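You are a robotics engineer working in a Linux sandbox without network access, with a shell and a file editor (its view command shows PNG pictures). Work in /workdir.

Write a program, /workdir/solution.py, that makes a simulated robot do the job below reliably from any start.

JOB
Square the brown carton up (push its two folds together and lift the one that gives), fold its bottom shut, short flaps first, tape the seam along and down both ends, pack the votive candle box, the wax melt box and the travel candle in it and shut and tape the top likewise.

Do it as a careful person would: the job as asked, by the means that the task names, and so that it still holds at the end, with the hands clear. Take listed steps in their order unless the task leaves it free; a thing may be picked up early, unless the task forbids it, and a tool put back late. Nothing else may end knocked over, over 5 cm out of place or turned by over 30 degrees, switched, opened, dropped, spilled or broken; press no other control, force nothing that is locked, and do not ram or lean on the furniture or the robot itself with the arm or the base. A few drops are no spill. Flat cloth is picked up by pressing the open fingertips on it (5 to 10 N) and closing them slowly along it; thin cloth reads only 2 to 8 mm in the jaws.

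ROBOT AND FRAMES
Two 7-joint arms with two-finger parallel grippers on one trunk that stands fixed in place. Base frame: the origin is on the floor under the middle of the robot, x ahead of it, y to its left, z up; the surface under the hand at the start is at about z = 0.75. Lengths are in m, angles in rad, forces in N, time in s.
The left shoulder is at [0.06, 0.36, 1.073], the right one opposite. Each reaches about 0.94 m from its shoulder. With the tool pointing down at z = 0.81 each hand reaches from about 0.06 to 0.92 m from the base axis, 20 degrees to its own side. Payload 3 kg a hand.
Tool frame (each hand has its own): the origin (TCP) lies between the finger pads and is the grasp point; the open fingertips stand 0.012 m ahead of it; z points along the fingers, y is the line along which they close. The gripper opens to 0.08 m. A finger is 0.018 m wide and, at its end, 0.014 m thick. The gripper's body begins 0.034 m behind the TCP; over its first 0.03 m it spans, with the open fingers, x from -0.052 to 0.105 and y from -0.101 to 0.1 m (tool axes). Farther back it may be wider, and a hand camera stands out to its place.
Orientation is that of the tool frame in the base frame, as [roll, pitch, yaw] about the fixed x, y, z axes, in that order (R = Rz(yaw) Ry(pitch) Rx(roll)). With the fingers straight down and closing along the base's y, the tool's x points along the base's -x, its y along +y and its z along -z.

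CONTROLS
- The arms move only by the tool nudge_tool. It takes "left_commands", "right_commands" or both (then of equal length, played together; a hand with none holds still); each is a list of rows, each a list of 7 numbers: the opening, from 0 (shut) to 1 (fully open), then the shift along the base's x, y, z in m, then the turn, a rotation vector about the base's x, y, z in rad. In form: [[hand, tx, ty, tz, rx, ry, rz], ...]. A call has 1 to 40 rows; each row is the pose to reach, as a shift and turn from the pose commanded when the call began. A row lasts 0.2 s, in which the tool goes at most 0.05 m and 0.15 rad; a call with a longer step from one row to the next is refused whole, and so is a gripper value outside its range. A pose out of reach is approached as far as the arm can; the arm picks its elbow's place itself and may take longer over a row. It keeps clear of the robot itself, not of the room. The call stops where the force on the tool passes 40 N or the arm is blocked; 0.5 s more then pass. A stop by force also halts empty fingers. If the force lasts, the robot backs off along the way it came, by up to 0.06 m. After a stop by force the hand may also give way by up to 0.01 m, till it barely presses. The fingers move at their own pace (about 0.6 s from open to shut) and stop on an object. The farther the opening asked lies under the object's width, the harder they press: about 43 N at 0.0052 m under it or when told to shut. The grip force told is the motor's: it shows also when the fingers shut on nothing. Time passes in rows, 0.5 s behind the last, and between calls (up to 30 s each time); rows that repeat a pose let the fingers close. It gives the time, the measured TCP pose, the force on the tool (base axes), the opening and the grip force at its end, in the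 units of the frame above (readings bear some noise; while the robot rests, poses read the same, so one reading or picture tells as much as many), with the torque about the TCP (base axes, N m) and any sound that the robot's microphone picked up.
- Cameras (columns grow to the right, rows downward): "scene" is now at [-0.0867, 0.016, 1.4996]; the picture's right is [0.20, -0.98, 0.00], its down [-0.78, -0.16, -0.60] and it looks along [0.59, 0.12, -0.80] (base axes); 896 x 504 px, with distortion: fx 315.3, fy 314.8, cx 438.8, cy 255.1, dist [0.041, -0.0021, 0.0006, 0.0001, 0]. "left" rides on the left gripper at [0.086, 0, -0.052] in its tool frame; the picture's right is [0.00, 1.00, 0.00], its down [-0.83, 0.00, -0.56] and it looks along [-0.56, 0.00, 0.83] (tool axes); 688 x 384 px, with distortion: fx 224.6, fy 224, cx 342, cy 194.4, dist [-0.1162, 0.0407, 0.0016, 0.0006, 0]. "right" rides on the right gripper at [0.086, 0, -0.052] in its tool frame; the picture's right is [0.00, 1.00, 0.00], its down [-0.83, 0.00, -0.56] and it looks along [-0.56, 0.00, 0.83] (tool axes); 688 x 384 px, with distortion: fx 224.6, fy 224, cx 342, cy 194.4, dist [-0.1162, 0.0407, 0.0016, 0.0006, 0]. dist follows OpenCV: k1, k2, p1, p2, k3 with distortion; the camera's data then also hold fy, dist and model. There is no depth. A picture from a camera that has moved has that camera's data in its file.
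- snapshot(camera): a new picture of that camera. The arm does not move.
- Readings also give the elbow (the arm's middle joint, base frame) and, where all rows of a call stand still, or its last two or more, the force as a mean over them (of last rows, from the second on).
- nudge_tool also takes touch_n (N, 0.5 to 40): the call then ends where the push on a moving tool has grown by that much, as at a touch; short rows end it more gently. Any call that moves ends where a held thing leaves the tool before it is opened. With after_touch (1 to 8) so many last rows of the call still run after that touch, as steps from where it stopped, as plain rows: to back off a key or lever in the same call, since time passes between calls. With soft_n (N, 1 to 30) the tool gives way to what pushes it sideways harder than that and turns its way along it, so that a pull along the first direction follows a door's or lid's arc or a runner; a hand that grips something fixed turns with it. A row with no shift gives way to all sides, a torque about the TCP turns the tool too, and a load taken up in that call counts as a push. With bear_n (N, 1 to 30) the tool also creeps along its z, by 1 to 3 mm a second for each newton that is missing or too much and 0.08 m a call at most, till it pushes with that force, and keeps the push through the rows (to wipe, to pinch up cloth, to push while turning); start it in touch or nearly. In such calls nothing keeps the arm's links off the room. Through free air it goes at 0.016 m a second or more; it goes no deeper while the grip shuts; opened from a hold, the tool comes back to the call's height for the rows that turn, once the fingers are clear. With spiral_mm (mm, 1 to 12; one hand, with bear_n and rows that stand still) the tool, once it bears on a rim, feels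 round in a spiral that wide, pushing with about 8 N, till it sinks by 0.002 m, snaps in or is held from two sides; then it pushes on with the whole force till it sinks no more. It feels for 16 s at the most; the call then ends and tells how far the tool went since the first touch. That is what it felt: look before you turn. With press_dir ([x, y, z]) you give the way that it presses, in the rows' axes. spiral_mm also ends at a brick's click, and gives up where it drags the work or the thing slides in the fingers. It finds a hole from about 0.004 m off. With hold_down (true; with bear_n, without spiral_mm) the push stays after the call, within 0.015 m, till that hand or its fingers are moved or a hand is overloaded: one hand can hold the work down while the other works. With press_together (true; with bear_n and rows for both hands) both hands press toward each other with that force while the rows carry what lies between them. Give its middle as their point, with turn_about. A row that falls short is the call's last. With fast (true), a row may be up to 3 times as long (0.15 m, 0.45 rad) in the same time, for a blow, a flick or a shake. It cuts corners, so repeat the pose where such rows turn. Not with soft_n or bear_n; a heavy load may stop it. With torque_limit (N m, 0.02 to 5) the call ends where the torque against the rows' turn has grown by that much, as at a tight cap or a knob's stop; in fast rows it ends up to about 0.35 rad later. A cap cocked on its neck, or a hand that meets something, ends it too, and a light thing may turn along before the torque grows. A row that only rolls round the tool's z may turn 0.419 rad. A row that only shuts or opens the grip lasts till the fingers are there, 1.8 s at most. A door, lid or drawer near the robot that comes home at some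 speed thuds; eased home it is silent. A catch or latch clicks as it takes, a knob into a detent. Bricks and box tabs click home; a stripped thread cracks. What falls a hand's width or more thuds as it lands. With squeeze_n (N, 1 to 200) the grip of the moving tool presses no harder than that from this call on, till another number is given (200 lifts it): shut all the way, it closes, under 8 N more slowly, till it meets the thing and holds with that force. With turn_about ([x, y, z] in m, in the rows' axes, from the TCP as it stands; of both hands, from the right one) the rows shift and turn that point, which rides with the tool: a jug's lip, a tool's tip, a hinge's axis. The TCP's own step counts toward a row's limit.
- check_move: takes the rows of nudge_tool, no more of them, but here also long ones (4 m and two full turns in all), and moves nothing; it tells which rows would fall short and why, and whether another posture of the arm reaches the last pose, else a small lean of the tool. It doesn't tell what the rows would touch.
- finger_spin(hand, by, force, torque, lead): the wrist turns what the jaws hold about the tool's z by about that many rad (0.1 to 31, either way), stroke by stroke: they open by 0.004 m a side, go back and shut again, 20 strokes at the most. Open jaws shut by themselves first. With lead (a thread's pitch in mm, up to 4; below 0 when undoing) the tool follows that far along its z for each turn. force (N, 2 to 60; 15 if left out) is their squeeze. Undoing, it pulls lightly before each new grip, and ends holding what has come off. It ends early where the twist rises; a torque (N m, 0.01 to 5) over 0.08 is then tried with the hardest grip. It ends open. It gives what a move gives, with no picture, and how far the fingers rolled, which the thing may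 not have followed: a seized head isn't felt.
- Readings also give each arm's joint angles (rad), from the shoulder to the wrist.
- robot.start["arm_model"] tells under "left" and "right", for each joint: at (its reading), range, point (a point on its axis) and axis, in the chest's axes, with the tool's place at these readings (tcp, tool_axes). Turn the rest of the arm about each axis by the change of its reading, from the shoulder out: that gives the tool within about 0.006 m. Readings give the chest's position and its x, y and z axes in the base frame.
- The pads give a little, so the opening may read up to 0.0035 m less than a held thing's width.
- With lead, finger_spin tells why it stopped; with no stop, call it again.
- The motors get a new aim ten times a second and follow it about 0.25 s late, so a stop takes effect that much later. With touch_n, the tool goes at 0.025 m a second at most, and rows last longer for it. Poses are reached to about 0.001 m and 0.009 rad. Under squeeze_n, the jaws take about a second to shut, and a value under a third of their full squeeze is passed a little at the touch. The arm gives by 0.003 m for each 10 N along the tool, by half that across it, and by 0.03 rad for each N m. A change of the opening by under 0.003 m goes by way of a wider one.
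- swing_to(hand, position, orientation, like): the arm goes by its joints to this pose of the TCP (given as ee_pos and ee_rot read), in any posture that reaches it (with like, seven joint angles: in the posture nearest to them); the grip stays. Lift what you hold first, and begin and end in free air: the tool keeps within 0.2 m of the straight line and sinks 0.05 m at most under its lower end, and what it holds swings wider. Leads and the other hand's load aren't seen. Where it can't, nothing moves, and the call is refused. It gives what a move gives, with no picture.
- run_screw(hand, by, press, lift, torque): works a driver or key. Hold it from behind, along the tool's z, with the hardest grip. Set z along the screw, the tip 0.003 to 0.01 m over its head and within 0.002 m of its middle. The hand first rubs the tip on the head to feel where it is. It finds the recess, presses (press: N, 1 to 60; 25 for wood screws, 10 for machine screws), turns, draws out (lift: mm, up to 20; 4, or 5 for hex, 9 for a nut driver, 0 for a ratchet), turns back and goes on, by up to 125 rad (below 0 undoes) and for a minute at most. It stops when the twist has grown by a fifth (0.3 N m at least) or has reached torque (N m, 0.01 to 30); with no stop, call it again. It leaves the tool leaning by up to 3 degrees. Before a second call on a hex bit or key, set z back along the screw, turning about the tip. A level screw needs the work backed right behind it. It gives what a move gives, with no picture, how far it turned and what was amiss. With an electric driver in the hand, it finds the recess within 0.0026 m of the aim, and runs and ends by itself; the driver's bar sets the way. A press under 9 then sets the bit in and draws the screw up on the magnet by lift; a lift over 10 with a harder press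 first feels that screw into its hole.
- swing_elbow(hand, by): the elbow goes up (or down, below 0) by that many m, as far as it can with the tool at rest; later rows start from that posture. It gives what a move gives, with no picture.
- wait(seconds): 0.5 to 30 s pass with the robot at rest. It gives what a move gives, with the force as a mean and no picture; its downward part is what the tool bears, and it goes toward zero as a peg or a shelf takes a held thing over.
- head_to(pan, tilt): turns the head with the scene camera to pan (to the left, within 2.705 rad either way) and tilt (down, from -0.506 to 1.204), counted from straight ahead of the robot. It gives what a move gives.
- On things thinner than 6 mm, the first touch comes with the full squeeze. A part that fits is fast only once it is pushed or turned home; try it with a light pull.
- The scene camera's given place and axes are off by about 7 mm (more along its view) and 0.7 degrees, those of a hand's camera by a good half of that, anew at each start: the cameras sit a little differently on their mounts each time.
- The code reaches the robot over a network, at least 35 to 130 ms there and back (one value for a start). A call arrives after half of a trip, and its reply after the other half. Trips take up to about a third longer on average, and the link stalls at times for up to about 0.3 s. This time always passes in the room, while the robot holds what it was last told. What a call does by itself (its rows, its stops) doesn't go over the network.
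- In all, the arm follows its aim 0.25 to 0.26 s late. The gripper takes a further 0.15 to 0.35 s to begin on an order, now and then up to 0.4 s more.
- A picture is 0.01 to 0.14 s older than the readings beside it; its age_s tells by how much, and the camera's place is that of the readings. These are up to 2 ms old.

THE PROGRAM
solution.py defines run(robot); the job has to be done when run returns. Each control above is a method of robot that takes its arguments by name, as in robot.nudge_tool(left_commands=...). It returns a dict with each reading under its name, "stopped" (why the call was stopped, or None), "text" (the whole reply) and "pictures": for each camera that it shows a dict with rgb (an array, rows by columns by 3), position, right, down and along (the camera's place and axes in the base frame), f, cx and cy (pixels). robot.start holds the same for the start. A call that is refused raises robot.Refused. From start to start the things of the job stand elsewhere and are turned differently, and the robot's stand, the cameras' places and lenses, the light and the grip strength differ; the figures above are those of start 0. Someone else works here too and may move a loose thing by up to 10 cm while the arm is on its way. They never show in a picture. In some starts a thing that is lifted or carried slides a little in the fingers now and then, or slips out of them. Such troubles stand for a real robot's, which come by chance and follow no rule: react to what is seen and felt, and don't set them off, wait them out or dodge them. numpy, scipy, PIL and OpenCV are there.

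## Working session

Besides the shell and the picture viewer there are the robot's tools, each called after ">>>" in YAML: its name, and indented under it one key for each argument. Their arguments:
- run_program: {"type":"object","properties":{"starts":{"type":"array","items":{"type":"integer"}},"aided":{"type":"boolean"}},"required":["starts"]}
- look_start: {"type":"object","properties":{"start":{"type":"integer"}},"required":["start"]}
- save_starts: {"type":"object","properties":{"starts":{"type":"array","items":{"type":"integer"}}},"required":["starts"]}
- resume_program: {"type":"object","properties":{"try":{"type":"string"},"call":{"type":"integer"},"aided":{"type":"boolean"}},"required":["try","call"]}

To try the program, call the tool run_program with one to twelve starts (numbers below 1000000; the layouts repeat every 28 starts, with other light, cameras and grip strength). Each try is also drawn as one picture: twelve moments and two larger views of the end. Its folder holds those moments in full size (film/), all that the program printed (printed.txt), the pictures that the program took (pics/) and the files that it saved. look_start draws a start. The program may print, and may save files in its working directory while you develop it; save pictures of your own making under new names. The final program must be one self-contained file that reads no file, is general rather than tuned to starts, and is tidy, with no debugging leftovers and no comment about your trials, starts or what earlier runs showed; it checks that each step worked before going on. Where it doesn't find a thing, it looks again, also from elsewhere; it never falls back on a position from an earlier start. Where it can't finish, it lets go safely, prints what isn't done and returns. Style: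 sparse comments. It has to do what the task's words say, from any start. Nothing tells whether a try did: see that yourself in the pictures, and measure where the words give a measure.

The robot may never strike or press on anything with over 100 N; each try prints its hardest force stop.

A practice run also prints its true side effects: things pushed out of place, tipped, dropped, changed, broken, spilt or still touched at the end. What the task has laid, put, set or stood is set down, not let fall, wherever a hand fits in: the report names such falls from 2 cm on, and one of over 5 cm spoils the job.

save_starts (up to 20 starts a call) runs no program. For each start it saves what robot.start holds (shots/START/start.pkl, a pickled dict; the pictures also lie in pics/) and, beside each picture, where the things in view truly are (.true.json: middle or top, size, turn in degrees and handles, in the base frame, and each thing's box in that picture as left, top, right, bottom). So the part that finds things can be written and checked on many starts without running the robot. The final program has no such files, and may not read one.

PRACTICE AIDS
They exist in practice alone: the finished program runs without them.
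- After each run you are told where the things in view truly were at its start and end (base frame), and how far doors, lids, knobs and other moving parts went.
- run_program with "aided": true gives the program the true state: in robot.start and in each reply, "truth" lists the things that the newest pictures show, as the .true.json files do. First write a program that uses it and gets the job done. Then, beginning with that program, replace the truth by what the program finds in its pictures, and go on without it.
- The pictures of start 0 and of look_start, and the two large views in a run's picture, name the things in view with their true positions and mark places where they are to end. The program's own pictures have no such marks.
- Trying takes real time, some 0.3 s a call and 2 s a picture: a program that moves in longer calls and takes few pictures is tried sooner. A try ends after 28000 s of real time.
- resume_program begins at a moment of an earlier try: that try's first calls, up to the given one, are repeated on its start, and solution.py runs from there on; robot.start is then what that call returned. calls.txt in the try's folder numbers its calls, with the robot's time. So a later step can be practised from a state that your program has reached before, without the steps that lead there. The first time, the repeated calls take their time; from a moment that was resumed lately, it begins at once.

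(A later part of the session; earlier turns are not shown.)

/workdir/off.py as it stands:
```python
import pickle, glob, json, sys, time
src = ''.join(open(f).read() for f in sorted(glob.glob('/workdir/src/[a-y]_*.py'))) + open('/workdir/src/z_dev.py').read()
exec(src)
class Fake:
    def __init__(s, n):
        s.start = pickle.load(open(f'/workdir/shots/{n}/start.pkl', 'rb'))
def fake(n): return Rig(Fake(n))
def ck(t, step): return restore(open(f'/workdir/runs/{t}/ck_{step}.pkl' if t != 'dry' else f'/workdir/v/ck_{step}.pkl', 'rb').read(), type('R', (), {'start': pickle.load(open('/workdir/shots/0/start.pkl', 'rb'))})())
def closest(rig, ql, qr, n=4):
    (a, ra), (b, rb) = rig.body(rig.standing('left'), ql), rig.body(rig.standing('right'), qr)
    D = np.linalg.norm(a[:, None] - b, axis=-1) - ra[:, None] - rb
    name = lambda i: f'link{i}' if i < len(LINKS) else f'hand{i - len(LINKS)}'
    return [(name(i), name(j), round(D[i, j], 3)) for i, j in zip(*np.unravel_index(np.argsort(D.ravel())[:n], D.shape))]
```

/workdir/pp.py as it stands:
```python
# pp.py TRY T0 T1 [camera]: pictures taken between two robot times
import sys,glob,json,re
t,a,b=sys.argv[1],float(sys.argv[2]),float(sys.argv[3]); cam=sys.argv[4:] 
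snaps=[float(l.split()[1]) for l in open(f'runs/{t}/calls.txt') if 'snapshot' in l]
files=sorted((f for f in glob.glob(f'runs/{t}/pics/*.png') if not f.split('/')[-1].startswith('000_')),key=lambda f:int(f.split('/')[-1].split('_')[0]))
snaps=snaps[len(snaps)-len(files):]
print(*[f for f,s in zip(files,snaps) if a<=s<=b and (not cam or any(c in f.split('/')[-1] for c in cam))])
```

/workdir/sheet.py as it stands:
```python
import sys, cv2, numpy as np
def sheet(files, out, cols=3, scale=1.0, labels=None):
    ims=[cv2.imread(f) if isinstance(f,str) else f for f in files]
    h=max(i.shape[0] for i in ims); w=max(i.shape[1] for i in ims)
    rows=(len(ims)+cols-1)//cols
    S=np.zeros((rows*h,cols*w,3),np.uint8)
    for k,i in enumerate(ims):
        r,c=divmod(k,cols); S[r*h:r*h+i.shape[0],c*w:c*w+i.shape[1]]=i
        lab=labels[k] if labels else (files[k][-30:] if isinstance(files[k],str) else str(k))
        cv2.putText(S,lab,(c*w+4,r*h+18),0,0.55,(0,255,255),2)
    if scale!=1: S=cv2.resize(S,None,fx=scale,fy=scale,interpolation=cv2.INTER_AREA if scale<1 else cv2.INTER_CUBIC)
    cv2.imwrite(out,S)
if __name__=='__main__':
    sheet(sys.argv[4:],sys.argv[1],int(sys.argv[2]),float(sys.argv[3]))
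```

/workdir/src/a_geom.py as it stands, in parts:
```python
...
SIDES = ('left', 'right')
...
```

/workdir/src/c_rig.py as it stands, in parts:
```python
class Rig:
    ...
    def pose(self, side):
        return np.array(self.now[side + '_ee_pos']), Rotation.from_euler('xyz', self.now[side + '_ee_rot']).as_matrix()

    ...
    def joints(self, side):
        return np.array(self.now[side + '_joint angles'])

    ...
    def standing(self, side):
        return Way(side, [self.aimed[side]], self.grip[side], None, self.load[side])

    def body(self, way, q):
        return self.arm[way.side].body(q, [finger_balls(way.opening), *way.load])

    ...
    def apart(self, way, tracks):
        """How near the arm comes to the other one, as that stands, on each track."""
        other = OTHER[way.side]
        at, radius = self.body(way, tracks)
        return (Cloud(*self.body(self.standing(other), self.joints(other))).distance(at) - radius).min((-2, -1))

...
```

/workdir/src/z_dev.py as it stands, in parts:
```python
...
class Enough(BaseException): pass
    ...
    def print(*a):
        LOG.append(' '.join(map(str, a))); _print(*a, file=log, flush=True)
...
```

```bash
cd /workdir && grep -h "swing refused" runs/071_start55/log.txt | cut -c1-500; for s in 41 46; do grep -B8 -A2 "missing" runs/070_start$s/log.txt | cut -c1-200 | head -14; done
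```

```text
  swing refused 2 it found no way there; nothing moved [ 0.8   0.11 -0.18  1.86 -0.17  1.   -0.62] [ 1.19  0.96  0.08  1.19 -0.13  0.74  0.17]
  swing refused 1 it found no way there; nothing moved [ 0.98  0.53 -0.02  1.52 -0.17  0.87 -0.22] [ 1.19  0.96  0.08  1.19 -0.13  0.74  0.17]
  swing refused 0 it found no way there; nothing moved [ 1.09  0.74  0.02  1.36 -0.15  0.8  -0.03] [ 1.19  0.96  0.08  1.19 -0.13  0.74  0.17]
  AUDIT 252 apart -0.001 (36, 28)
  AUDIT 254 apart -0.003 (36, 28)
260 right shut L 0,0,0 R -2,0,9 B= sq89 @-1,1,0.0
269 left 62 L 1,0,5 R -1,0,10 B= Bk60 sq89 @-1,1,0.0
276 seam held L 0,0,9 R 0,0,1 B= sq89 @-1,1,0.0
    (0.5838, -0.3117, 20.7) [0.0023 0.0011 0.013 ] [ 0. 90. 90. 90. 90.]
    (0.5840, -0.3116, 20.8) [0.0024 0.0012 0.0137] [ 0. 45. 45. 50. 50.]
    (0.5840, -0.3116, 20.8) [0.0024 0.0012 0.0137] [ 0. -1. 45. 50. 50.]
Trouble in seal: carton_parts() missing 1 required positional argument: 'shear'
  RETRY 276 seal:2034 see_shut:1591 note_carton:1463 placed:679 <lambda>:803 shut n71 a0.96 f0.33; shut n73 a0.96 f0.41; shut n73 a0.96 f0.40
== 11review call 136 t 281
--
== 12seal call 141 t 285
296 right 45 L 0,0,-1 R 0,0,0 Bf56 Bk51 Bl88 Br88 sq89 @-1,-1,-0.5
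1002 held L -1,1,5 R 0,0,1 B= Tf-3 Tk-8 Tl91 Tr91 sq87 @1,1,0.3
1014 right 45 L 1,-1,5 R 0,1,3 B= Tf-3 Tk46 Tl92 Tr92 sq87 @1,1,0.3
1025 right shut L 0,0,0 R -1,1,10 B= Tf-3 Tk90 Tl90 Tr90 sq87 @1,2,0.3
1038 left 62 L 1,-7,8 R 0,0,10 B= Tf59 Tk90 Tl90 Tr90 sq87 @1,2,0.3
1045 seam held L -2,0,17 R 0,-1,0 B= Tf90 Tk90 Tl90 Tr90 sq87 @1,2,0.3
    (0.4628, 0.1598, 3.5) [0.0006 0.0003 0.0051] [-3. 87. 90. 90. 90.]
    (0.4662, 0.1600, 3.5) [0.0032 0.0004 0.0052] [-0. 45. 45. 50. 50.]
    (0.4665, 0.1600, 3.5) [0.0032 0.0004 0.0052] [ 0.  1. 45. 50. 50.]
Trouble in seal: carton_parts() missing 1 required positional argument: 'shear'
  RETRY 1045 seal:2034 see_shut:1591 note_carton:1463 placed:679 <lambda>:803 shut n105 a0.60 f0.51; shut n81 a0.76 f0.48; shut n81 a0.76 f0.48
== 37review call 608 t 1051
--
1069 right 45 L 0,0,0 R -1,0,1 Tf51 Tk48 Tl89 Tr88 @1,2,2.7
1077 right shut L 0,0,0 R -2,-2,10 Tf51 Tk90 Tl90 Tr90 @1,3,3.0
```

```bash
cd /workdir && python sheet.py v/s.png 3 0.66 $(python pp.py 070_start55 655.5 656.5) $(python pp.py 070_start46 789 791); grep -B4 -A3 "swing refused" runs/070_start38/log.txt | cut -c1-200 | head -30
```

```text
582 near wall [-0.1069  0.1144] rips 18 L 2,-1,10 R -4,0,-4 B= sq88 @4,1,0.8
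  TEXT 584 ['heard: snap']
587 cut 50 L 1,1,11 R 0,0,-4 B= sq88 @4,1,0.8
== 18lay_gun call 366 t 588
  swing refused 3
  swing refused 2
612 SEE tape (0.4139, -0.1281, -3.8) err -2,1,0.2 [tape n208 a0.95 f0.92]
== 19review call 381 t 612
619 SEE inverted (0.4147, 0.0986, -2.0) err -1,-0,1.6 v 2 85 92 90 90 [inve n288 a0.82 f0.53; inve n184 a0.80 f0.37; inve n200 a0.78 f0.40] B= sq88
```

View /workdir/v/s.png

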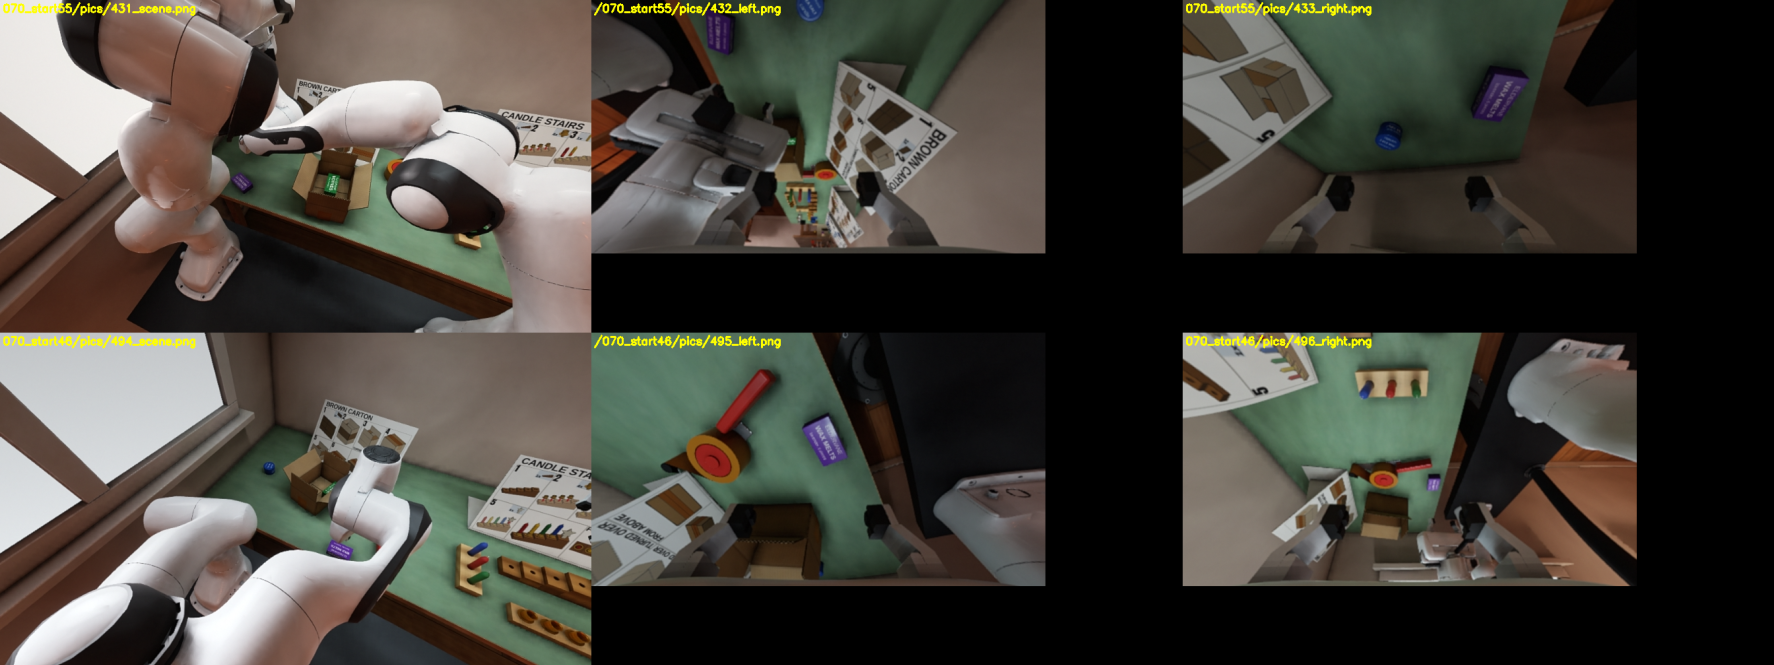

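```bash
cd /workdir && cat src/d_view.py
```

```text
# Colours as ranges of log(red / green), log(blue / green) and log(green), each counted from the table's.
COLOURS = {
    'table': ((-0.13, 0.17), (-0.17, 0.15), (-9, 9)),
    'card': ((0.28, 0.8), (-0.65, -0.04), (-9, 9)),
    'carton': ((0.26, 1.0), (-1.9, -0.02), (-9, 9)),
    'red': ((1.0, 9), (-0.45, 0.5), (-9, 9)),
    'green': ((-9, -0.17), (-0.8, 0.2), (-9, 9)),
    'purple': ((0.3, 9), (0.5, 9), (-9, 9)),
    'blue': ((-9, 0.1), (0.45, 9), (-9, 9)),
    'white': ((0.12, 0.38), (0.07, 0.34), (-0.35, 9))}
MOUNT_SPREAD = {'scene': [0.007] * 3 + [0.012] * 3, 'left': [0.004] * 3 + [0.007] * 3, 'right': [0.004] * 3 + [0.007] * 3}


class Camera:
    def __init__(self, name):
        self.name, self.mount, self.table = name, np.zeros(6), vec(-0.25, -0.23, 4.7)


class View:
    """A picture without its distortion; the balls are what hides the room in it."""

    def __init__(self, camera, picture, balls=()):
        self.camera, self.position = camera, np.array(picture['position'], float)
        self.axes = np.column_stack([picture['right'], picture['down'], picture['along']]).astype(float)
        self.focal, self.middle = vec(picture['f'], picture['fy']), vec(picture['cx'], picture['cy'])
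        K = np.array([[self.focal[0], 0, self.middle[0]], [0, self.focal[1], self.middle[1]], [0, 0, 1]])
        raw = np.ascontiguousarray(picture['rgb'])
        self.size = raw.shape[1::-1]
        maps = cv2.initUndistortRectifyMap(K, np.array(picture['dist'], float), None, K, self.size, cv2.CV_32FC1)
        self.rgb = cv2.remap(raw, *maps, cv2.INTER_CUBIC).astype(np.float32)
        clear = cv2.erode(cv2.remap(np.ones(raw.shape[:2], np.uint8), *maps, cv2.INTER_NEAREST), np.ones((5, 5)), borderValue=0)
        for centre, radius in balls:
            at, depth = self.project(centre)
            if depth > radius + 0.02 and np.abs(at).max() < 5000:
                slant = np.linalg.norm(centre - self.position) / depth
                cv2.circle(clear, tuple(map(int, at)), int(self.focal[0] * radius / depth * slant), 0, -1)
        self.clear = clear > 0
        log = np.log(cv2.GaussianBlur(self.rgb, (0, 0), 0.8) + 6)
        tone = np.dstack([log[..., 0] - log[..., 1], log[..., 2] - log[..., 1], log[..., 1]])
        like = (np.abs(tone - camera.table)[..., :2] < 0.16).all(-1) & self.clear
        if like.sum() > 8000:
            camera.table = np.median(tone[like], 0)
        self.tone, self.masks = tone - camera.table, {}

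    def mask(self, colour):
        if colour not in self.masks:
            if colour.startswith('not '):
                self.masks[colour] = ~self.mask(colour[4:]) & self.clear
            else:
                low, high = np.array(COLOURS[colour]).T
                self.masks[colour] = ((self.tone > low) & (self.tone < high)).all(-1) & self.clear
        return self.masks[colour]

    def project(self, points, mount=None):
        mount = self.camera.mount if mount is None else mount
        p = ((points - self.position) @ self.axes - mount[:3]) @ turn(mount[3:])
        return p[..., :2] / np.maximum(p[..., 2:], 1e-3) * self.focal + self.middle, p[..., 2]

    def pick(self, image, pixels):
        at = np.rint(np.clip(pixels, 0, np.subtract(self.size, 1))).astype(int)
        return image[at[..., 1], at[..., 0]]

    def shows(self, colour, points):
        """1 where a point shows the colour, -1 where it shows another, 0 where it is not in view."""
        return self.pick(2 * self.mask(colour).astype(np.int8) - self.clear, self.project(points)[0])

    def cover(self, parts, margin=0.0):
        """The pixels that convex parts fill, but for a margin in metres."""
        cover, nearest = np.zeros(self.size[::-1], np.uint8), 9.0
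        for part in parts:
            at, depth = self.project(part)
            if depth.min() > 0.015:
                cv2.fillConvexPoly(cover, cv2.convexHull(np.rint(at).astype(np.int32)), 1)
                nearest = min(nearest, depth.mean())
        return cv2.erode(cover, np.ones((2 * int(self.focal[0] * margin / nearest + 0.99) + 1,) * 2))

    def outline(self, parts):
        """Points on the outline of convex parts: two corner numbers and a share each, and their outward normals."""
        cover, found, first = np.zeros(self.size[::-1], np.uint8), [], 0
        for part in parts:
            at, depth = self.project(part)
            if depth.min() > 0.015:
                hull = cv2.convexHull(at.astype(np.float32), returnPoints=False).ravel()
                cv2.fillConvexPoly(cover, np.rint(at[hull] * 16).astype(np.int32), 1, shift=4)
                for i, j in zip(hull, np.roll(hull, -1)):
                    along = at[j] - at[i]
                    length = np.linalg.norm(along)
                    n = min(150, int(length / 4 + 0.75))
                    found += [(first + i, first + j, (k + 0.5) / n, along[1] / length, -along[0] / length) for k in range(n)]
            first += len(part)
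        found = np.reshape(found, (-1, 5))
        at = self.project(on_edges(np.vstack(parts), found))[0]
        free = (self.pick(cover, at + 2 * found[:, 3:]) == 0) & (self.pick(cover, at + 4 * found[:, 3:]) == 0)
        keep = free & self.pick(self.clear, at)
        return found[keep], at[keep]

    def edges(self, parts, inside, outside, reach):
        """For points of the outline, the nearest place where the one colour gives way to the other."""
        found, at = self.outline(parts)
        if not len(found):
            return found, at, 0
        normal, offsets = found[:, None, 3:], np.arange(-reach - 4, reach + 5)
        line = at[:, None] + normal * offsets[:, None]
        a, b = self.pick(self.mask(inside), line) * 1.0, self.pick(self.mask(outside), line) * 1.0
        step = sum(a[:, 4 - k:len(offsets) - 4 - k] + b[:, 4 + k:len(offsets) - 4 + k] for k in (1, 2, 3, 4))
        best = np.argmax(step - np.abs(offsets[4:-4]) * 0.8 / reach, 1)
        line = (at + normal[:, 0] * (best - reach)[:, None])[:, None] + normal * np.arange(-3.5, 3.6, 0.5)[:, None]
        colour = cv2.remap(self.rgb, line.astype(np.float32), None, cv2.INTER_LINEAR)
        near, far = colour[:, :3].mean(1), colour[:, -3:].mean(1)
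        mix = np.einsum('nki,ni->nk', colour - far[:, None], near - far) / (((near - far) ** 2).sum(1, keepdims=True) + 1)
        edge = line[:, 0] + normal[:, 0] * (0.5 * np.clip(mix, 0, 1).sum(1) - 0.25)[:, None]
        keep = step[np.arange(len(best)), best] >= 6
        return found[keep], edge[keep], len(found)


def on_edges(corners, found):
    a, b = corners[found[:, 0].astype(int)], corners[found[:, 1].astype(int)]
    return a + (b - a) * found[:, 2:3]


class Model:
    """A thing's looks: convex parts that depend on some values, set down at x, y and yaw."""

    def __init__(self, parts, inside, outside=None, values=(), spread=()):
        self.parts, self.inside, self.outside = parts, inside, outside or 'not ' + inside
        self.values, self.spread, self.play = np.array(values, float), np.array(spread, float), (0.03, 0.03, 0.3)

    def placed(self, state):
        frame = Frame(*state[:3])
        return [frame.o + part @ frame.R.T for part in self.parts(*state[3:])]

    def sample(self, count=60):
        rng, parts = np.random.default_rng(1), self.parts(*self.values)
        sizes = np.array([np.sort(np.ptp(part, axis=0))[1:].prod() for part in parts])
        return np.vstack([rng.dirichlet(np.full(len(part), 1.2 / len(part)), int(np.ceil(count * size / sizes.sum()))) @ part
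                          for part, size in zip(parts, sizes)])


class Fit:
    """The states of some models that best explain their outlines; cameras that are named are set right as well."""

    def __init__(self, views, models, frames, cameras=(), reaches=(14, 7, 4)):
        start = np.concatenate([[*f.o[:2], f.yaw, *m.values] for m, f in zip(models, frames)] + [np.zeros(6)] * len(cameras))
        spread = np.concatenate([[*m.play, *m.spread] for m in models] + [MOUNT_SPREAD[c.name] for c in cameras])
        cuts = np.cumsum([3 + len(m.values) for m in models] + [6] * len(cameras))[:-1]

        def misses(x, pairs):
            blocks = np.split(start + x * spread, cuts)
            corners = [np.vstack(m.placed(state)) for m, state in zip(models, blocks)]
            mounts = dict(zip(cameras, blocks[len(models):]))
            return np.concatenate([((view.project(on_edges(corners[k], found), mounts.get(view.camera))[0] - edge) * found[:, 3:]).sum(1)
                                   for view, k, found, edge, _ in pairs])

        x = np.zeros(len(start))
        x[len(x) - 6 * len(cameras):] = np.ravel([c.mount / MOUNT_SPREAD[c.name] for c in cameras])
        for reach in reaches:
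            states = np.split(start + x * spread, cuts)
            pairs = [(view, k, *view.edges(m.placed(states[k]), m.inside, m.outside, reach)) for view in views for k, m in enumerate(models)]
            for scale in (reach / 2, reach / 3, reach / 5, reach / 5):
                miss = misses(x, pairs)
                J = np.column_stack([(misses(x + 1e-3 * e, pairs) - miss) / 1e-3 for e in np.eye(len(x))])
                weight = 0.25 / (1 + (miss / scale) ** 2) ** 2
                H = J.T @ (J * weight[:, None]) + np.eye(len(x))
                x = x - np.linalg.solve(H, J.T @ (weight * miss) + x)
            states = np.split(start + x * spread, cuts)
            for camera, mount in zip(cameras, states[len(models):]):
                camera.mount = mount
        self.states = states[:len(models)]
        self.frame, self.values = Frame(*states[0][:3]), states[0][3:]
        self.doubt = (np.sqrt(np.diag(np.linalg.inv(H))) * spread)[:3]
        self.count = int((np.abs(misses(x, pairs)) < 1.5).sum())
        self.agree = self.count / max(1, sum(len(pair[2]) for pair in pairs))
        self.found = self.count / max(1, sum(pair[4] for pair in pairs))
        self.pairs = pairs  # DEV


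def vacant(views, parts, margin):
    """The share of where the parts should be that shows the bare table."""
    covers = [(view.cover(parts, margin) > 0) & view.clear for view in views]
    return max([0.0] + [view.mask('table')[cover].sum() / (cover.sum() + 60) for view, cover in zip(views, covers)])


def search(views, clues, places, yaws):
    """Tries points (colour, points, weight) at each place and yaw; gives the marks by yaw and place."""
    marks = np.zeros((len(yaws), len(places)))
    for k, yaw in enumerate(yaws):
        for colour, points, weight in clues:
            at = places[:, None] + points @ turn(EZ, yaw).T
            seen = np.array([view.shows(colour, at) for view in views])
            marks[k] += weight * ((seen > 0).sum(0) / np.maximum(np.abs(seen).sum(0), 1)).mean(1)
    return marks


def best_place(views, clues, places, yaws):
    marks = search(views, clues, places, yaws)
    k, i = np.unravel_index(np.argmax(marks), marks.shape)
    return Frame(*places[i, :2], yaws[k]), marks[k, i]


def grid(frame, xs, ys, step):
    x, y = np.meshgrid(np.arange(xs[0], xs[1] + 1e-6, step), np.arange(ys[0], ys[1] + 1e-6, step))
    return frame.o + np.column_stack([x.ravel(), y.ravel()]) @ frame.R[:, :2].T
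```

```bash
cd /workdir && for s in 28 29 31 38 41 46 50 55; do echo "--- $s"; grep -E "^  tape|^  tail|packed share|Trouble|STOP|TEXT|does not" runs/070_start$s/log.txt | grep -v "heard: snap'\]" | cut -c1-170 | awk '!seen[substr($0,1,24)]++' | head -24; done; cat dry.py | head -80
```

```text
--- 28
  tail [ 0.5  0.5  0.5  0.5  0.5  0.5  0.5  0.5  0.5  0.6  0.5  0.1  0.  -0.  -0. ]
  tail [ 0.7  0.6  0.6  0.5  0.6  0.5  0.5  0.5  0.5  0.5  0.5  0.  -0.  -0.   0. ]
  tape [1.26 1.09 1.1  1.21 1.27 1.28 1.23] [0.53 0.49 0.57 0.59]
  packed share 0.13
  packed share 0.24
  packed share 0.11
  tail [0.6 0.6 0.6 0.6 0.6 0.6 0.6 0.6 0.6 0.6 0.6 0.6 0.5 0.5 0.5]
  tail [0.6 0.6 0.5 0.6 0.6 0.6 0.5 0.5 0.5 0.5 0.5 0.4 0.4 0.3 0.3]
  tape [1.28 1.09 1.13 1.21 1.29 1.29 1.29] [0.59 0.64 0.6  0.56]
--- 29
  tail [0.5 0.5 0.5 0.5 0.5 0.6 0.6 0.6 0.6 0.6 0.6 0.1 0.  0.  0. ]
  tail [ 0.7  0.6  0.6  0.6  0.6  0.5  0.5  0.5  0.6  0.6  0.4  0.1 -0.  -0.  -0. ]
  tape [1.23 1.14 1.12 1.2  1.26 1.25 1.25] [0.51 0.51 0.61 0.62]
  packed share 0.15
  packed share 0.23
  packed share 0.11
  tail [0.7 0.7 0.6 0.6 0.6 0.6 0.7 0.6 0.6 0.6 0.6 0.6 0.6 0.5 0.5]
  tail [0.7 0.5 0.5 0.5 0.5 0.4 0.5 0.4 0.4 0.4 0.4 0.4 0.4 0.3 0.2]
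  tape [1.22 1.16 1.11 1.21 1.23 1.23 1.25] [0.7  0.61 0.52 0.49]
--- 31
  tail [ 0.7  0.7  0.7  0.7  0.7  0.7  0.6  0.7  0.7  0.7  0.6  0.1 -0.  -0.  -0. ]
  tail [ 0.6  0.6  0.5  0.5  0.5  0.5  0.5  0.5  0.4  0.5  0.5  0.3 -0.  -0.1 -0. ]
  tape [1.21 1.23 1.19 1.19 1.17 1.15 1.13] [0.68 0.68 0.56 0.54]
  TEXT 564 ['left hand out of reach, approached as far as the arm can: row 1 (row 1: the arm would meet the other arm; short by 0.03 m and 0.0 rad)']
  STOP 563.8 None [('left', array([ 0.0119, -0.0307, -0.1079]))]
Trouble in review: a hand fell short of its place
  TEXT 566 ["left hand out of reach, approached as far as the arm can: row 1 (row 1: the arm would meet the robot's body; short by 0.017 m and 0.0 rad)"]
  STOP 566.2 None [('left', array([ 0.0134, -0.0085, -0.0769])), ('right', array([ 0.0005,  0.0006, -0.0782]))]
  TEXT 567 ["left hand out of reach, approached as far as the arm can: row 1 (row 1: the arm would meet the robot's body; short by 0.02 m and 0.0 rad)"]
  STOP 567.0 None [('left', array([ 0.013 , -0.009 , -0.0768]))]
  STOP 675.7 stopped in row 7 (right hand): the held thing left the tool; the commanded pose is now the measured one [('right', array([0.0012, 0.0004, 0.0003]))]
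Trouble in pack: stopped in row 7 (right hand): the held thing left the tool; the commanded pose is now the measured one
  packed share 0.11
  packed share 0.24
  TEXT 820 ['the right forearm leant on something, up to 31 N']
  STOP 819.5 stopped in row 13 (right hand): the arm was blocked (forearm on something outside); the commanded pose is now  [('right', array([0.0018, 0.0025, 0.0506]))]
  TEXT 821 ['the right forearm leant on something, up to 13 N']
  TEXT 872 ['the right forearm leant on something, up to 5 N']
  packed share 0.10
  STOP 940.9 stopped in row 15 (left hand): the force on the tool passed its limit at 42 N (the readings are from after the [('left', array([-0.0022,  0.0093,  0.0025])),
Trouble in raise_longs: stopped in row 15 (left hand): the force on the tool passed its limit at 42 N (the readings are from after the stop); the commanded pose is now th
  tail [0.8 0.7 0.7 0.6 0.7 0.7 0.7 0.7 0.7 0.6 0.6 0.6 0.7 0.7 0.6]
  tail [-0.   0.5  0.4  0.4  0.3  0.3  0.3  0.3  0.3  0.3  0.3  0.2  0.2  0.1  0.1]
  tape [1.11 1.15 1.14 1.15 1.17 1.12 1.18] [0.68 0.69 0.47 0.31]
--- 38
  STOP 331.4 stopped in row 23 (right hand): the force on the tool passed its limit at 40 N (the readings are from after th [('right', array([0.0045, 0.0002, 0.0184]))]
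Trouble in seal: stopped in row 23 (right hand): the force on the tool passed its limit at 40 N (the readings are from after the stop); the commanded pose is now the meas
  STOP 341.4 stopped in row 2 (right hand): the held thing left the tool; the commanded pose is now the measured one [('right', array([ 0.0438, -0.0022,  0.1253]))]
Trouble in lay_gun: stopped in row 2 (right hand): the held thing left the tool; the commanded pose is now the measured one
Trouble in seal: the left hand is not on the seam
  tail [ 0.7  0.7  0.6  0.6  0.6  0.6  0.6  0.6  0.6  0.6  0.6  0.1 -0.  -0.   0. ]
  tail [ 0.9  0.9  0.8  0.8  0.8  0.7  0.7  0.7  0.7  0.7  0.6  0.1 -0.  -0.  -0. ]
  tape [1.26 1.25 1.11 1.09 1.18 1.24 1.23] [0.66 0.6  0.87 0.76]
  STOP 768.6 stopped in row 7 (left hand): the held thing left the tool; the commanded pose is now the measured one [('left', array([-0.0001,  0.0007, -0.0515]))]
Trouble in pack: stopped in row 7 (left hand): the held thing left the tool; the commanded pose is now the measured one
  packed share 0.15
  packed share 0.23
  packed share 0.11
  tail [0.6 0.6 0.6 0.6 0.7 0.8 0.7 0.7 0.8 0.7 0.7 0.6 0.6 0.5 0.6]
  tail [0.8 0.6 0.7 0.6 0.5 0.6 0.5 0.5 0.4 0.4 0.4 0.4 0.4 0.3 0.3]
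  tape [1.23 1.1  1.05 1.06 1.17 1.22 1.23] [0.58 0.66 0.62 0.54]
--- 41
Trouble in seal: carton_parts() missing 1 required positional argument: 'shear'
--- 46
  tail [ 0.6  0.6  0.6  0.5  0.5  0.5  0.5  0.5  0.5  0.5  0.6  0.3  0.1 -0.   0. ]
  tail [ 0.8  0.8  0.7  0.6  0.6  0.6  0.7  0.7  0.6  0.7  0.1  0.   0.   0.  -0. ]
  tape [1.25 1.27 0.97 1.17 1.25 1.31 1.26] [0.57 0.54 0.78 0.63]
  packed share 0.15
Trouble in pack: the carton has been moved
Trouble in pack: the left arm cannot swing to its place
  packed share 0.22
  STOP 866.0 stopped in row 7 (left hand): the held thing left the tool; the commanded pose is now the measured one [('left', array([-0.0008, -0.0009, -0.0203]))]
Trouble in pack: stopped in row 7 (left hand): the held thing left the tool; the commanded pose is now the measured one
  packed share 0.12
Trouble in seal: carton_parts() missing 1 required positional argument: 'shear'
  tail [0.7 0.6 0.6 0.6 0.7 0.7 0.7 0.7 0.7 0.7 0.7 0.6 0.6 0.6 0.5]
  tail [0.6 0.5 0.5 0.5 0.4 0.5 0.4 0.4 0.3 0.4 0.4 0.3 0.3 0.3 0.3]
  tape [1.27 1.18 1.14 1.18 1.29 1.31 1.32] [0.62 0.73 0.53 0.45]
--- 50
  tail [ 0.5  0.5  0.5  0.5  0.5  0.5  0.4  0.5  0.5  0.5  0.5  0.1 -0.  -0.  -0. ]
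  tail [ 0.7  0.7  0.6  0.5  0.5  0.5  0.5  0.5  0.5  0.5  0.5  0.1 -0.  -0.  -0. ]
  tape [1.25 1.24 1.23 1.26 1.29 1.28 1.15] [0.51 0.49 0.66 0.53]
  packed share 0.15
  packed share 0.24
  TEXT 700 ['the right wrist leant on something, up to 19 N']
  STOP 700.2 stopped in row 5 (right hand): the arm was blocked (hand on something outside); the commanded pose is now the  [('right', array([-0.0612, -0.0612,  0.0157]))
Trouble in pack: stopped in row 5 (right hand): the arm was blocked (hand on something outside); the commanded pose is now the measured one
  TEXT 705 ['the right wrist leant on something, up to 8 N']
  TEXT 729 ['the right wrist leant on something, up to 14 N']
  STOP 728.6 stopped in row 5 (right hand): the arm was blocked (hand on something outside); the commanded pose is now the  [('right', array([-0.06  , -0.0596,  0.0143]))
  TEXT 733 ['the right wrist leant on something, up to 7 N']
  TEXT 758 ['the right wrist leant on something, up to 16 N']
  STOP 758.1 stopped in row 5 (right hand): the arm was blocked (hand on something outside); the commanded pose is now the  [('right', array([-0.0597, -0.0614,  0.0152]))
  TEXT 762 ['the right wrist leant on something, up to 5 N']
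  TEXT 790 ['the right wrist leant on something, up to 17 N']
  STOP 790.1 stopped in row 5 (right hand): the arm was blocked (hand on something outside); the commanded pose is now the  [('right', array([-0.0617, -0.0597,  0.0139]))
  TEXT 795 ['the right wrist leant on something, up to 7 N']
  TEXT 826 ['the right wrist leant on something, up to 18 N']
  STOP 826.2 stopped in row 5 (right hand): the arm was blocked (hand on something outside); the commanded pose is now the  [('right', array([-0.0608, -0.0601,  0.0143]))
  TEXT 831 ['the right wrist leant on something, up to 6 N']
--- 55
  tail [ 0.5  0.6  0.5  0.5  0.5  0.5  0.5  0.5  0.6  0.5  0.1 -0.  -0.  -0.  -0. ]
  tail [ 0.6  0.6  0.6  0.7  0.6  0.6  0.5  0.6  0.6  0.7  0.4  0.   0.  -0.  -0. ]
  tape [1.28 1.17 1.03 1.18 1.26 1.28 1.24] [0.56 0.52 0.57 0.59]
  STOP 597.1 stopped in row 2 (left hand): the held thing left the tool; the commanded pose is now the measured one [('left', array([ 0.0001, -0.0003,  0.0005]))]
Trouble in pack: stopped in row 2 (left hand): the held thing left the tool; the commanded pose is now the measured one
  packed share 0.15
Trouble in pack: the right arm cannot swing to its place
"""The whole job on the kinematic stand-in, with vision and forces stubbed: finds planning faults."""
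import off, sim, io, contextlib, os
from sim import *
from t4 import scene
G = vars(off)
def dry(n):
    rig, table, flat, at = scene(n); job = Job(rig.robot); job.rig = rig; rig.robot = K = Kin(rig); job.eyes = eyes = Eyes(rig)
    at['tape gun'] = at['tape gun'].moved(0.007); rig.room['tape gun'] = blocks_of('tape gun', at['tape gun'])
    eyes.table, eyes.at = table, at; eyes.note_carton(Sight('flat', flat))
    eyes.survey = lambda: eyes.look_at(Frame(min(flat.o[0], 0.6), np.clip(flat.o[1], -0.3, 0.15), 0))
    eyes.look = lambda *a: []
    eyes.locate = lambda *a, **k: 0.0
    eyes.check_carton = lambda *a: None
    eyes.gun_in_hand = lambda: np.zeros(2)
    eyes.see_shut = lambda g: eyes.note_carton(g[0], [0, *np.multiply(g[0].flaps, DEG)])
    G['tape_shade'] = lambda *a: 1.0
    eyes.view = lambda side: type('V', (), {'shows': lambda s, c, p: np.ones(len(p))})()
    def see_carton(guesses, misses=0):
        rig.room['carton'] = [carton_block(g) for g in guesses]; eyes.look_at(guesses[0].frame); eyes.note_carton(guesses[0], [0, *np.multiply(guesses[0].flaps, DEG)] * (guesses[0].stance != 'flat'))
    eyes.see_carton = see_carton
    exec(open('stubs.py').read(), G, locals())
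    times = []
    def checkpoint(job, name): K.log.append(f' {name}:'); print('==', name); times.append((name, time.time()))
    def note_end(job):
        import traceback; print('  FAILED', *[f'{f.name}:{f.lineno}' for f in traceback.extract_tb(sys.exc_info()[2])][1:])
        if not os.path.exists(f'/workdir/v/ck_{n}.pkl'):
            fr = G['_freeze'](job, {})
            for o in (fr['rig'], fr['eyes']): [o.pop(k) for k, v in list(o.items()) if callable(v)]
            pickle.dump((0, fr), open(f'/workdir/v/ck_{n}.pkl', 'wb'))
    if os.path.exists(f'/workdir/v/ck_{n}.pkl'): os.remove(f'/workdir/v/ck_{n}.pkl')
    G.update(checkpoint=checkpoint, note_end=note_end); out = io.StringIO()
    with contextlib.redirect_stdout(out): job.work()
    for l in out.getvalue().split('\n'):
        if l.startswith('=='): name = l[3:]
        if l.startswith(('  ', 'site', 'flat', 'park', 'Trouble')) and not l.startswith(('  packed', '  tail', '  tape')): print(f'   {name}', l[:150])
    print('   undone', job.undone(), 'swings', ''.join(K.log).count('S'), [(a[0], round(b[1] - a[1])) for a, b in zip(times, times[1:]) if b[1] - a[1] > 25])
    return job
if __name__ == '__main__':
    for n in map(int, sys.argv[1:]):
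        t = time.time(); print('layout', n, flush=True); dry(n); print(f'   {time.time() - t:.0f}s', flush=True)
```

```bash
cd /workdir && grep -E "^table|^site" runs/070_start31/log.txt | cut -c1-200; awk '/== 16review/{f=1} f' runs/070_start31/log.txt | grep -vE "vacant|tail|held" | cut -c1-200 | head -80
```

```text
table (0.8471, 0.1349, -45.0) leaflets [(0.7869, -0.4284, -29.0), (0.2291, -1.0387, -46.0)] clutter [(-0.17, -1.16, 0.35, -0.64), (0.69, -0.64, 1.14, -0.19)]
site (0.4800, -0.3650, 26.0) turning (0.4800, -0.3650, 26.0)
```

```bash
cd /workdir && grep -n "^==" runs/070_start31/log.txt | tr '\n' ' ' | cut -c1-1200; echo; awk '/== 15tip/{f=1} f' runs/070_start31/log.txt | grep -vE "vacant|tail|held" | cut -c1-200 | head -64
```

```text
1:== 0survey call 0 t 0 9:== 1plan call 5 t 12 11:== 2square call 5 t 12 31:== 3review call 76 t 159 33:== 4tip call 81 t 164 37:== 5review call 93 t 198 39:== 6carry call 102 t 213 42:== 7review call 114 t 240 44:== 8crease_shorts call 119 t 247 50:== 9review call 131 t 275 52:== 10seal call 136 t 280 73:== 11lay_gun call 281 t 479 75:== 12review call 290 t 497 80:== 13tip call 302 t 522 84:== 14review call 321 t 562 93:== 15review call 329 t 569 95:== 16tip call 336 t 580 99:== 17review call 355 t 620 101:== 18spread_longs call 362 t 632 103:== 19review call 370 t 647 105:== 20pack call 375 t 652 111:== 21review call 391 t 679 114:== 22pack call 396 t 688 120:== 23pack call 415 t 721 134:== 24pack call 463 t 796 144:== 25review call 486 t 834 146:== 26pack call 491 t 842 157:== 27review call 526 t 911 159:== 28raise_longs call 534 t 926 164:== 29review call 548 t 945 166:== 30crease_shorts call 553 t 948 172:== 31review call 568 t 981 175:== 32seal call 572 t 983 194:== 33lay_gun call 718 t 1191 196:== 34review call 728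 t 1210 201:== 35end call 739 t 1231 
```

```bash
cd /workdir && sed -n '80,165p' runs/070_start31/log.txt | grep -vE "vacant|tail| held [LR\[]" | cut -c1-210
```

```text
== 13tip call 302 t 522
552 clasped -0.0040 [(43, 52), (31, 52)] L -5,7,4 R 3,-8,0 B= sq87 @1,-1,-0.1
559 set down L -5,7,0 R 4,-8,6 B= sq87 @-8,-9,-0.8
== 14review call 321 t 562
  TEXT 564 ['left hand out of reach, approached as far as the arm can: row 1 (row 1: the arm would meet the other arm; short by 0.03 m and 0.0 rad)']
  STOP 563.8 None [('left', array([ 0.0119, -0.0307, -0.1079]))]
Trouble in review: a hand fell short of its place
  RETRY 564 review:1835 see_carton:1570 look_at:1450 enter:461 arrives:459 glide:494 go:362 
  TEXT 566 ["left hand out of reach, approached as far as the arm can: row 1 (row 1: the arm would meet the robot's body; short by 0.017 m and 0.0 rad)"]
  STOP 566.2 None [('left', array([ 0.0134, -0.0085, -0.0769])), ('right', array([ 0.0005,  0.0006, -0.0782]))]
  TEXT 567 ["left hand out of reach, approached as far as the arm can: row 1 (row 1: the arm would meet the robot's body; short by 0.02 m and 0.0 rad)"]
  STOP 567.0 None [('left', array([ 0.013 , -0.009 , -0.0768]))]
== 15review call 329 t 569
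580 SEE side (0.4817, -0.3666, 24.4) err 2,-1,-0.3 v -4 0 3 -5 -3 [side n209 a0.86 f0.56; inve n162 a0.82 f0.33] B= sq87
== 16tip call 336 t 580
611 clasped -0.0039 [(50, 44), (50, 44)] L -5,6,1 R 6,-7,-3 B= sq87 @-1,-3,0.8
618 set down L -5,4,3 R 6,-7,3 B= Tr3 sq87 @-0,-1,0.3
== 17review call 355 t 620
632 SEE upright (0.4812, -0.3645, 23.7) err -1,1,-0.1 v -2 1 1 -1 3 [upri n243 a0.95 f0.63; side n111 a0.79 f0.28] B= sq87
== 18spread_longs call 362 t 632
== 19review call 370 t 647
652 SEE upright (0.4825, -0.3630, 23.5) err 0,0,-0.2 v -2 -46 -45 -1 2 [upri n232 a0.88 f0.55] B= Tf-47 Tk-46 sq87
== 20pack call 375 t 652
666 SEE voti (0.7789, -0.1390, 134.9) err -3,1,-0.1 [voti n104 a0.89 f0.87]
672 picked votive candle box 0.0455 right [3.1 0.  0. ] L 0,1,0 R -1,0,0 B= Tf-47 Tk-46 sq87 @-0,-0,2.5
  STOP 675.7 stopped in row 7 (right hand): the held thing left the tool; the commanded pose is now the measured one [('right', array([0.0012, 0.0004, 0.0003]))]
Trouble in pack: stopped in row 7 (right hand): the held thing left the tool; the commanded pose is now the measured one
  RETRY 676 pack:2220 move_goods:2168 go:362 
== 21review call 391 t 679
688 SEE upright (0.4824, -0.3630, 23.5) err -0,1,-0.2 v -2 -46 -45 -1 2 [upri n251 a0.90 f0.57] B= Tf-47 Tk-46 sq87
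688 SEE voti (0.7939, -0.1313, 137.2) err 2,2,0.2 [voti n85 a0.98 f0.91]
== 22pack call 396 t 688
699 SEE voti (0.7893, -0.1325, 137.3) err -3,0,0.3 [voti n110 a0.93 f0.92]
704 picked votive candle box 0.0457 right [3.1 0.  0. ] L 1,0,0 R 0,0,0 B= Tf-47 Tk-46 sq87 @0,-1,2.5
716 lowered 0.0060 0.0457 L 0,0,0 R -3,-1,15 B= Tf-74 Tk-76 sq87 @0,-1,0.2
  packed share 0.11
== 23pack call 415 t 721
park wax melt box (0.8416, -0.0714, 159.4) (0.7552, -0.1408, 159.4)
732 SEE wax  (0.8366, -0.0758, 158.5) err -3,-2,-0.5 [wax  n65 a0.69 f0.64; wax  n66 a0.73 f0.65 m0.91]
738 SEE wax  (0.8373, -0.0739, 158.8) err -3,0,-0.2 [wax  n64 a0.69 f0.63; wax  n50 a0.50 f0.49 m0.84]
744 SEE wax  (0.8363, -0.0761, 158.4) err -4,-2,-0.6 [wax  n58 a0.64 f0.56; wax  n58 a0.64 f0.56 m0.87]
750 SEE wax  (0.8369, -0.0754, 159.5) err -3,-1,0.5 [wax  n66 a0.72 f0.64; wax  n63 a0.64 f0.61 m0.83]
755 SEE wax  (0.8377, -0.0724, 160.3) err -2,2,1.3 [wax  n57 a0.63 f0.56; wax  n44 a0.44 f0.43 m0.85]
762 picked wax melt box 0.0516 right [  3.1 -15.    7. ] L 0,0,1 R 0,1,0 Bl90 sq87 @0,-1,2.5
772 SEE wax  (0.7559, -0.1400, 157.1) err -2,-0,0.1 [wax  n78 a0.65 f0.65; wax  n79 a0.66 f0.66 m0.80]
774 SEE wax  (0.7558, -0.1404, 157.2) err -2,-0,0.2 [wax  n91 a0.80 f0.80]
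779 picked wax melt box 0.0493 right [3.1 0.  0. ] L 1,0,0 R 1,0,1 B= Tf-47 Tk-46 sq87 @0,-1,2.5
791 lowered 0.0031 0.0493 L 1,-1,1 R -3,-1,10 B= Tf-65 Tk-65 sq87 @0,-1,0.2
  packed share 0.24
== 24pack call 463 t 796
park travel candle (0.8701, -0.1778, -1.6) (0.7411, -0.2398, -1.6)
807 SEE trav (0.8683, -0.1771, -1.6) err 0,2,0.0 [trav n67 a0.80 f0.79]
813 picked travel candle 0.0542 right [ 3.1 32.   0. ] L 0,1,0 R -1,0,1 B= Tf-47 Tk-46 sq87 @0,-1,2.5
  TEXT 820 ['the right forearm leant on something, up to 31 N']
  STOP 819.5 stopped in row 13 (right hand): the arm was blocked (forearm on something outside); the commanded pose is now  [('right', array([0.0018, 0.0025, 0.0506]))]
  TEXT 821 ['the right forearm leant on something, up to 13 N']
829 SEE trav (0.8674, -0.1767, -1.6) err 0,1,0.0 [trav n71 a0.84 f0.83]
Trouble in pack: stopped in row 13 (right hand): the arm was blocked (forearm on something outside); the commanded pose is now the measured one
  RETRY 829 pack:2219 park:2191 move_goods:2169 <lambda>:2191 set_down:2180 go:362 
== 25review call 486 t 834
842 SEE upright (0.4841, -0.3645, 24.2) err 1,0,-0.1 v -2 -46 -44 -3 2 [upri n248 a0.88 f0.56] B= Tf-46 Tk-46 sq87
== 26pack call 491 t 842
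park travel candle (0.8674, -0.1767, -1.6) (0.7976, -0.2115, -1.6)
860 SEE trav (0.8675, -0.1758, -1.6) err 1,2,0.0 [trav n67 a0.81 f0.80]
866 picked travel candle 0.0540 right [ 3.1 32.   0. ] L 1,0,-1 R 0,0,0 Bf90 Bk90 Tf-46 Tk-46 sq87 @-1,-0,2.7
  TEXT 872 ['the right forearm leant on something, up to 5 N']
877 SEE trav (0.7972, -0.2107, -1.6) err 0,2,-0.0 [trav n74 a0.84 f0.82]
887 SEE trav (0.7952, -0.2135, -1.6) err -2,-1,-0.0 [trav n45 a0.62 f0.62; trav n61 a0.86 f0.85 m1.00]
893 picked travel candle 0.0537 right [0. 0. 0.] L 0,0,0 R 0,0,0 B= Tf-46 Tk-46 Tl5 sq87 @-16,-10,5.4
906 lowered 0.0092 0.0536 L 0,0,0 R -9,-2,24 B= Tf-63 Tk-70 Tl5 sq87 @-16,-10,2.9
  packed share 0.10
== 27review call 526 t 911
926 SEE upright (0.4692, -0.3742, 26.6) err 1,0,-0.2 v -2 -47 -44 5 1 [upri n246 a0.90 f0.56] B= Tf-47 Tk-46 Tl5 sq87
== 28raise_longs call 534 t 926
  STOP 940.9 stopped in row 15 (left hand): the force on the tool passed its limit at 42 N (the readings are from after the [('left', array([-0.0022,  0.0093,  0.0025])), ('right', array([ 0.0057, -0.0148,  0.0
Trouble in raise_longs: stopped in row 15 (left hand): the force on the tool passed its limit at 42 N (the readings are from after the stop); the commanded pose is now the measured one
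  RETRY 941 raise_longs:2138 go:362 
== 29review call 548 t 945
948 SEE upright (0.4712, -0.3778, 24.3) err 0,-1,0.3 v -2 -13 -12 4 2 [upri n226 a0.91 f0.60; upri n192 a0.85 f0.44] Bf90 Br90 Tf-14 Tk-13 Tl5 sq87
```

```bash
cd /workdir && cat off.py | head -50; python - <<'E'
import off
from off import *
job = ck('070_start31', '15review'); rig = job.rig
for s in SIDES:
    print(s, rig.joints(s).round(2), rig.pose(s)[0])
    at, r = rig.body(rig.standing(s), rig.joints(s)); print(np.column_stack([at, r])[:14].round(2).tolist())
print(rig.apart(rig.standing('left'), rig.joints('left')[None]))
E
python sheet.py v/s.png 3 0.66 $(python pp.py 070_start31 563 565)
```

```text
import pickle, glob, json, sys, time
src = ''.join(open(f).read() for f in sorted(glob.glob('/workdir/src/[a-y]_*.py'))) + open('/workdir/src/z_dev.py').read()
exec(src)
class Fake:
    def __init__(s, n):
        s.start = pickle.load(open(f'/workdir/shots/{n}/start.pkl', 'rb'))
def fake(n): return Rig(Fake(n))
def ck(t, step): return restore(open(f'/workdir/runs/{t}/ck_{step}.pkl' if t != 'dry' else f'/workdir/v/ck_{step}.pkl', 'rb').read(), type('R', (), {'start': pickle.load(open('/workdir/shots/0/start.pkl', 'rb'))})())
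def closest(rig, ql, qr, n=4):
    (a, ra), (b, rb) = rig.body(rig.standing('left'), ql), rig.body(rig.standing('right'), qr)
    D = np.linalg.norm(a[:, None] - b, axis=-1) - ra[:, None] - rb
    name = lambda i: f'link{i}' if i < len(LINKS) else f'hand{i - len(LINKS)}'
    return [(name(i), name(j), round(D[i, j], 3)) for i, j in zip(*np.unravel_index(np.argsort(D.ravel())[:n], D.shape))]
left [ 2.29  1.52 -1.36  1.83  2.07  0.25  1.66] [ 0.4169 -0.2601  0.9732]
[[-0.01, 0.29, 1.08, 0.07], [-0.07, 0.21, 1.08, 0.07], [-0.1, 0.13, 1.08, 0.07], [-0.1, 0.07, 1.02, 0.08], [-0.08, 0.06, 1.13, 0.08], [-0.07, -0.01, 1.06, 0.07], [-0.02, -0.06, 1.05, 0.06], [0.03, -0.09, 1.04, 0.06], [0.07, -0.16, 1.05, 0.04], [0.12, -0.21, 1.05, 0.04], [0.19, -0.23, 1.02, 0.06], [0.21, -0.17, 0.99, 0.06], [0.24, -0.14, 1.08, 0.05], [0.27, -0.16, 1.06, 0.05]]
right [-1.13  0.22  0.49  2.1   0.91  1.66 -0.36] [ 0.5201 -0.4974  1.0489]
[[0.07, -0.38, 1.17, 0.07], [0.08, -0.4, 1.27, 0.07], [0.11, -0.43, 1.34, 0.07], [0.19, -0.43, 1.37, 0.08], [0.12, -0.51, 1.36, 0.08], [0.22, -0.52, 1.38, 0.07], [0.27, -0.56, 1.35, 0.06], [0.32, -0.58, 1.31, 0.06], [0.39, -0.6, 1.31, 0.04], [0.46, -0.62, 1.28, 0.04], [0.49, -0.66, 1.22, 0.06], [0.44, -0.66, 1.18, 0.06], [0.49, -0.72, 1.13, 0.05], [0.5, -0.68, 1.11, 0.05]]
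0.1038439905231961
```

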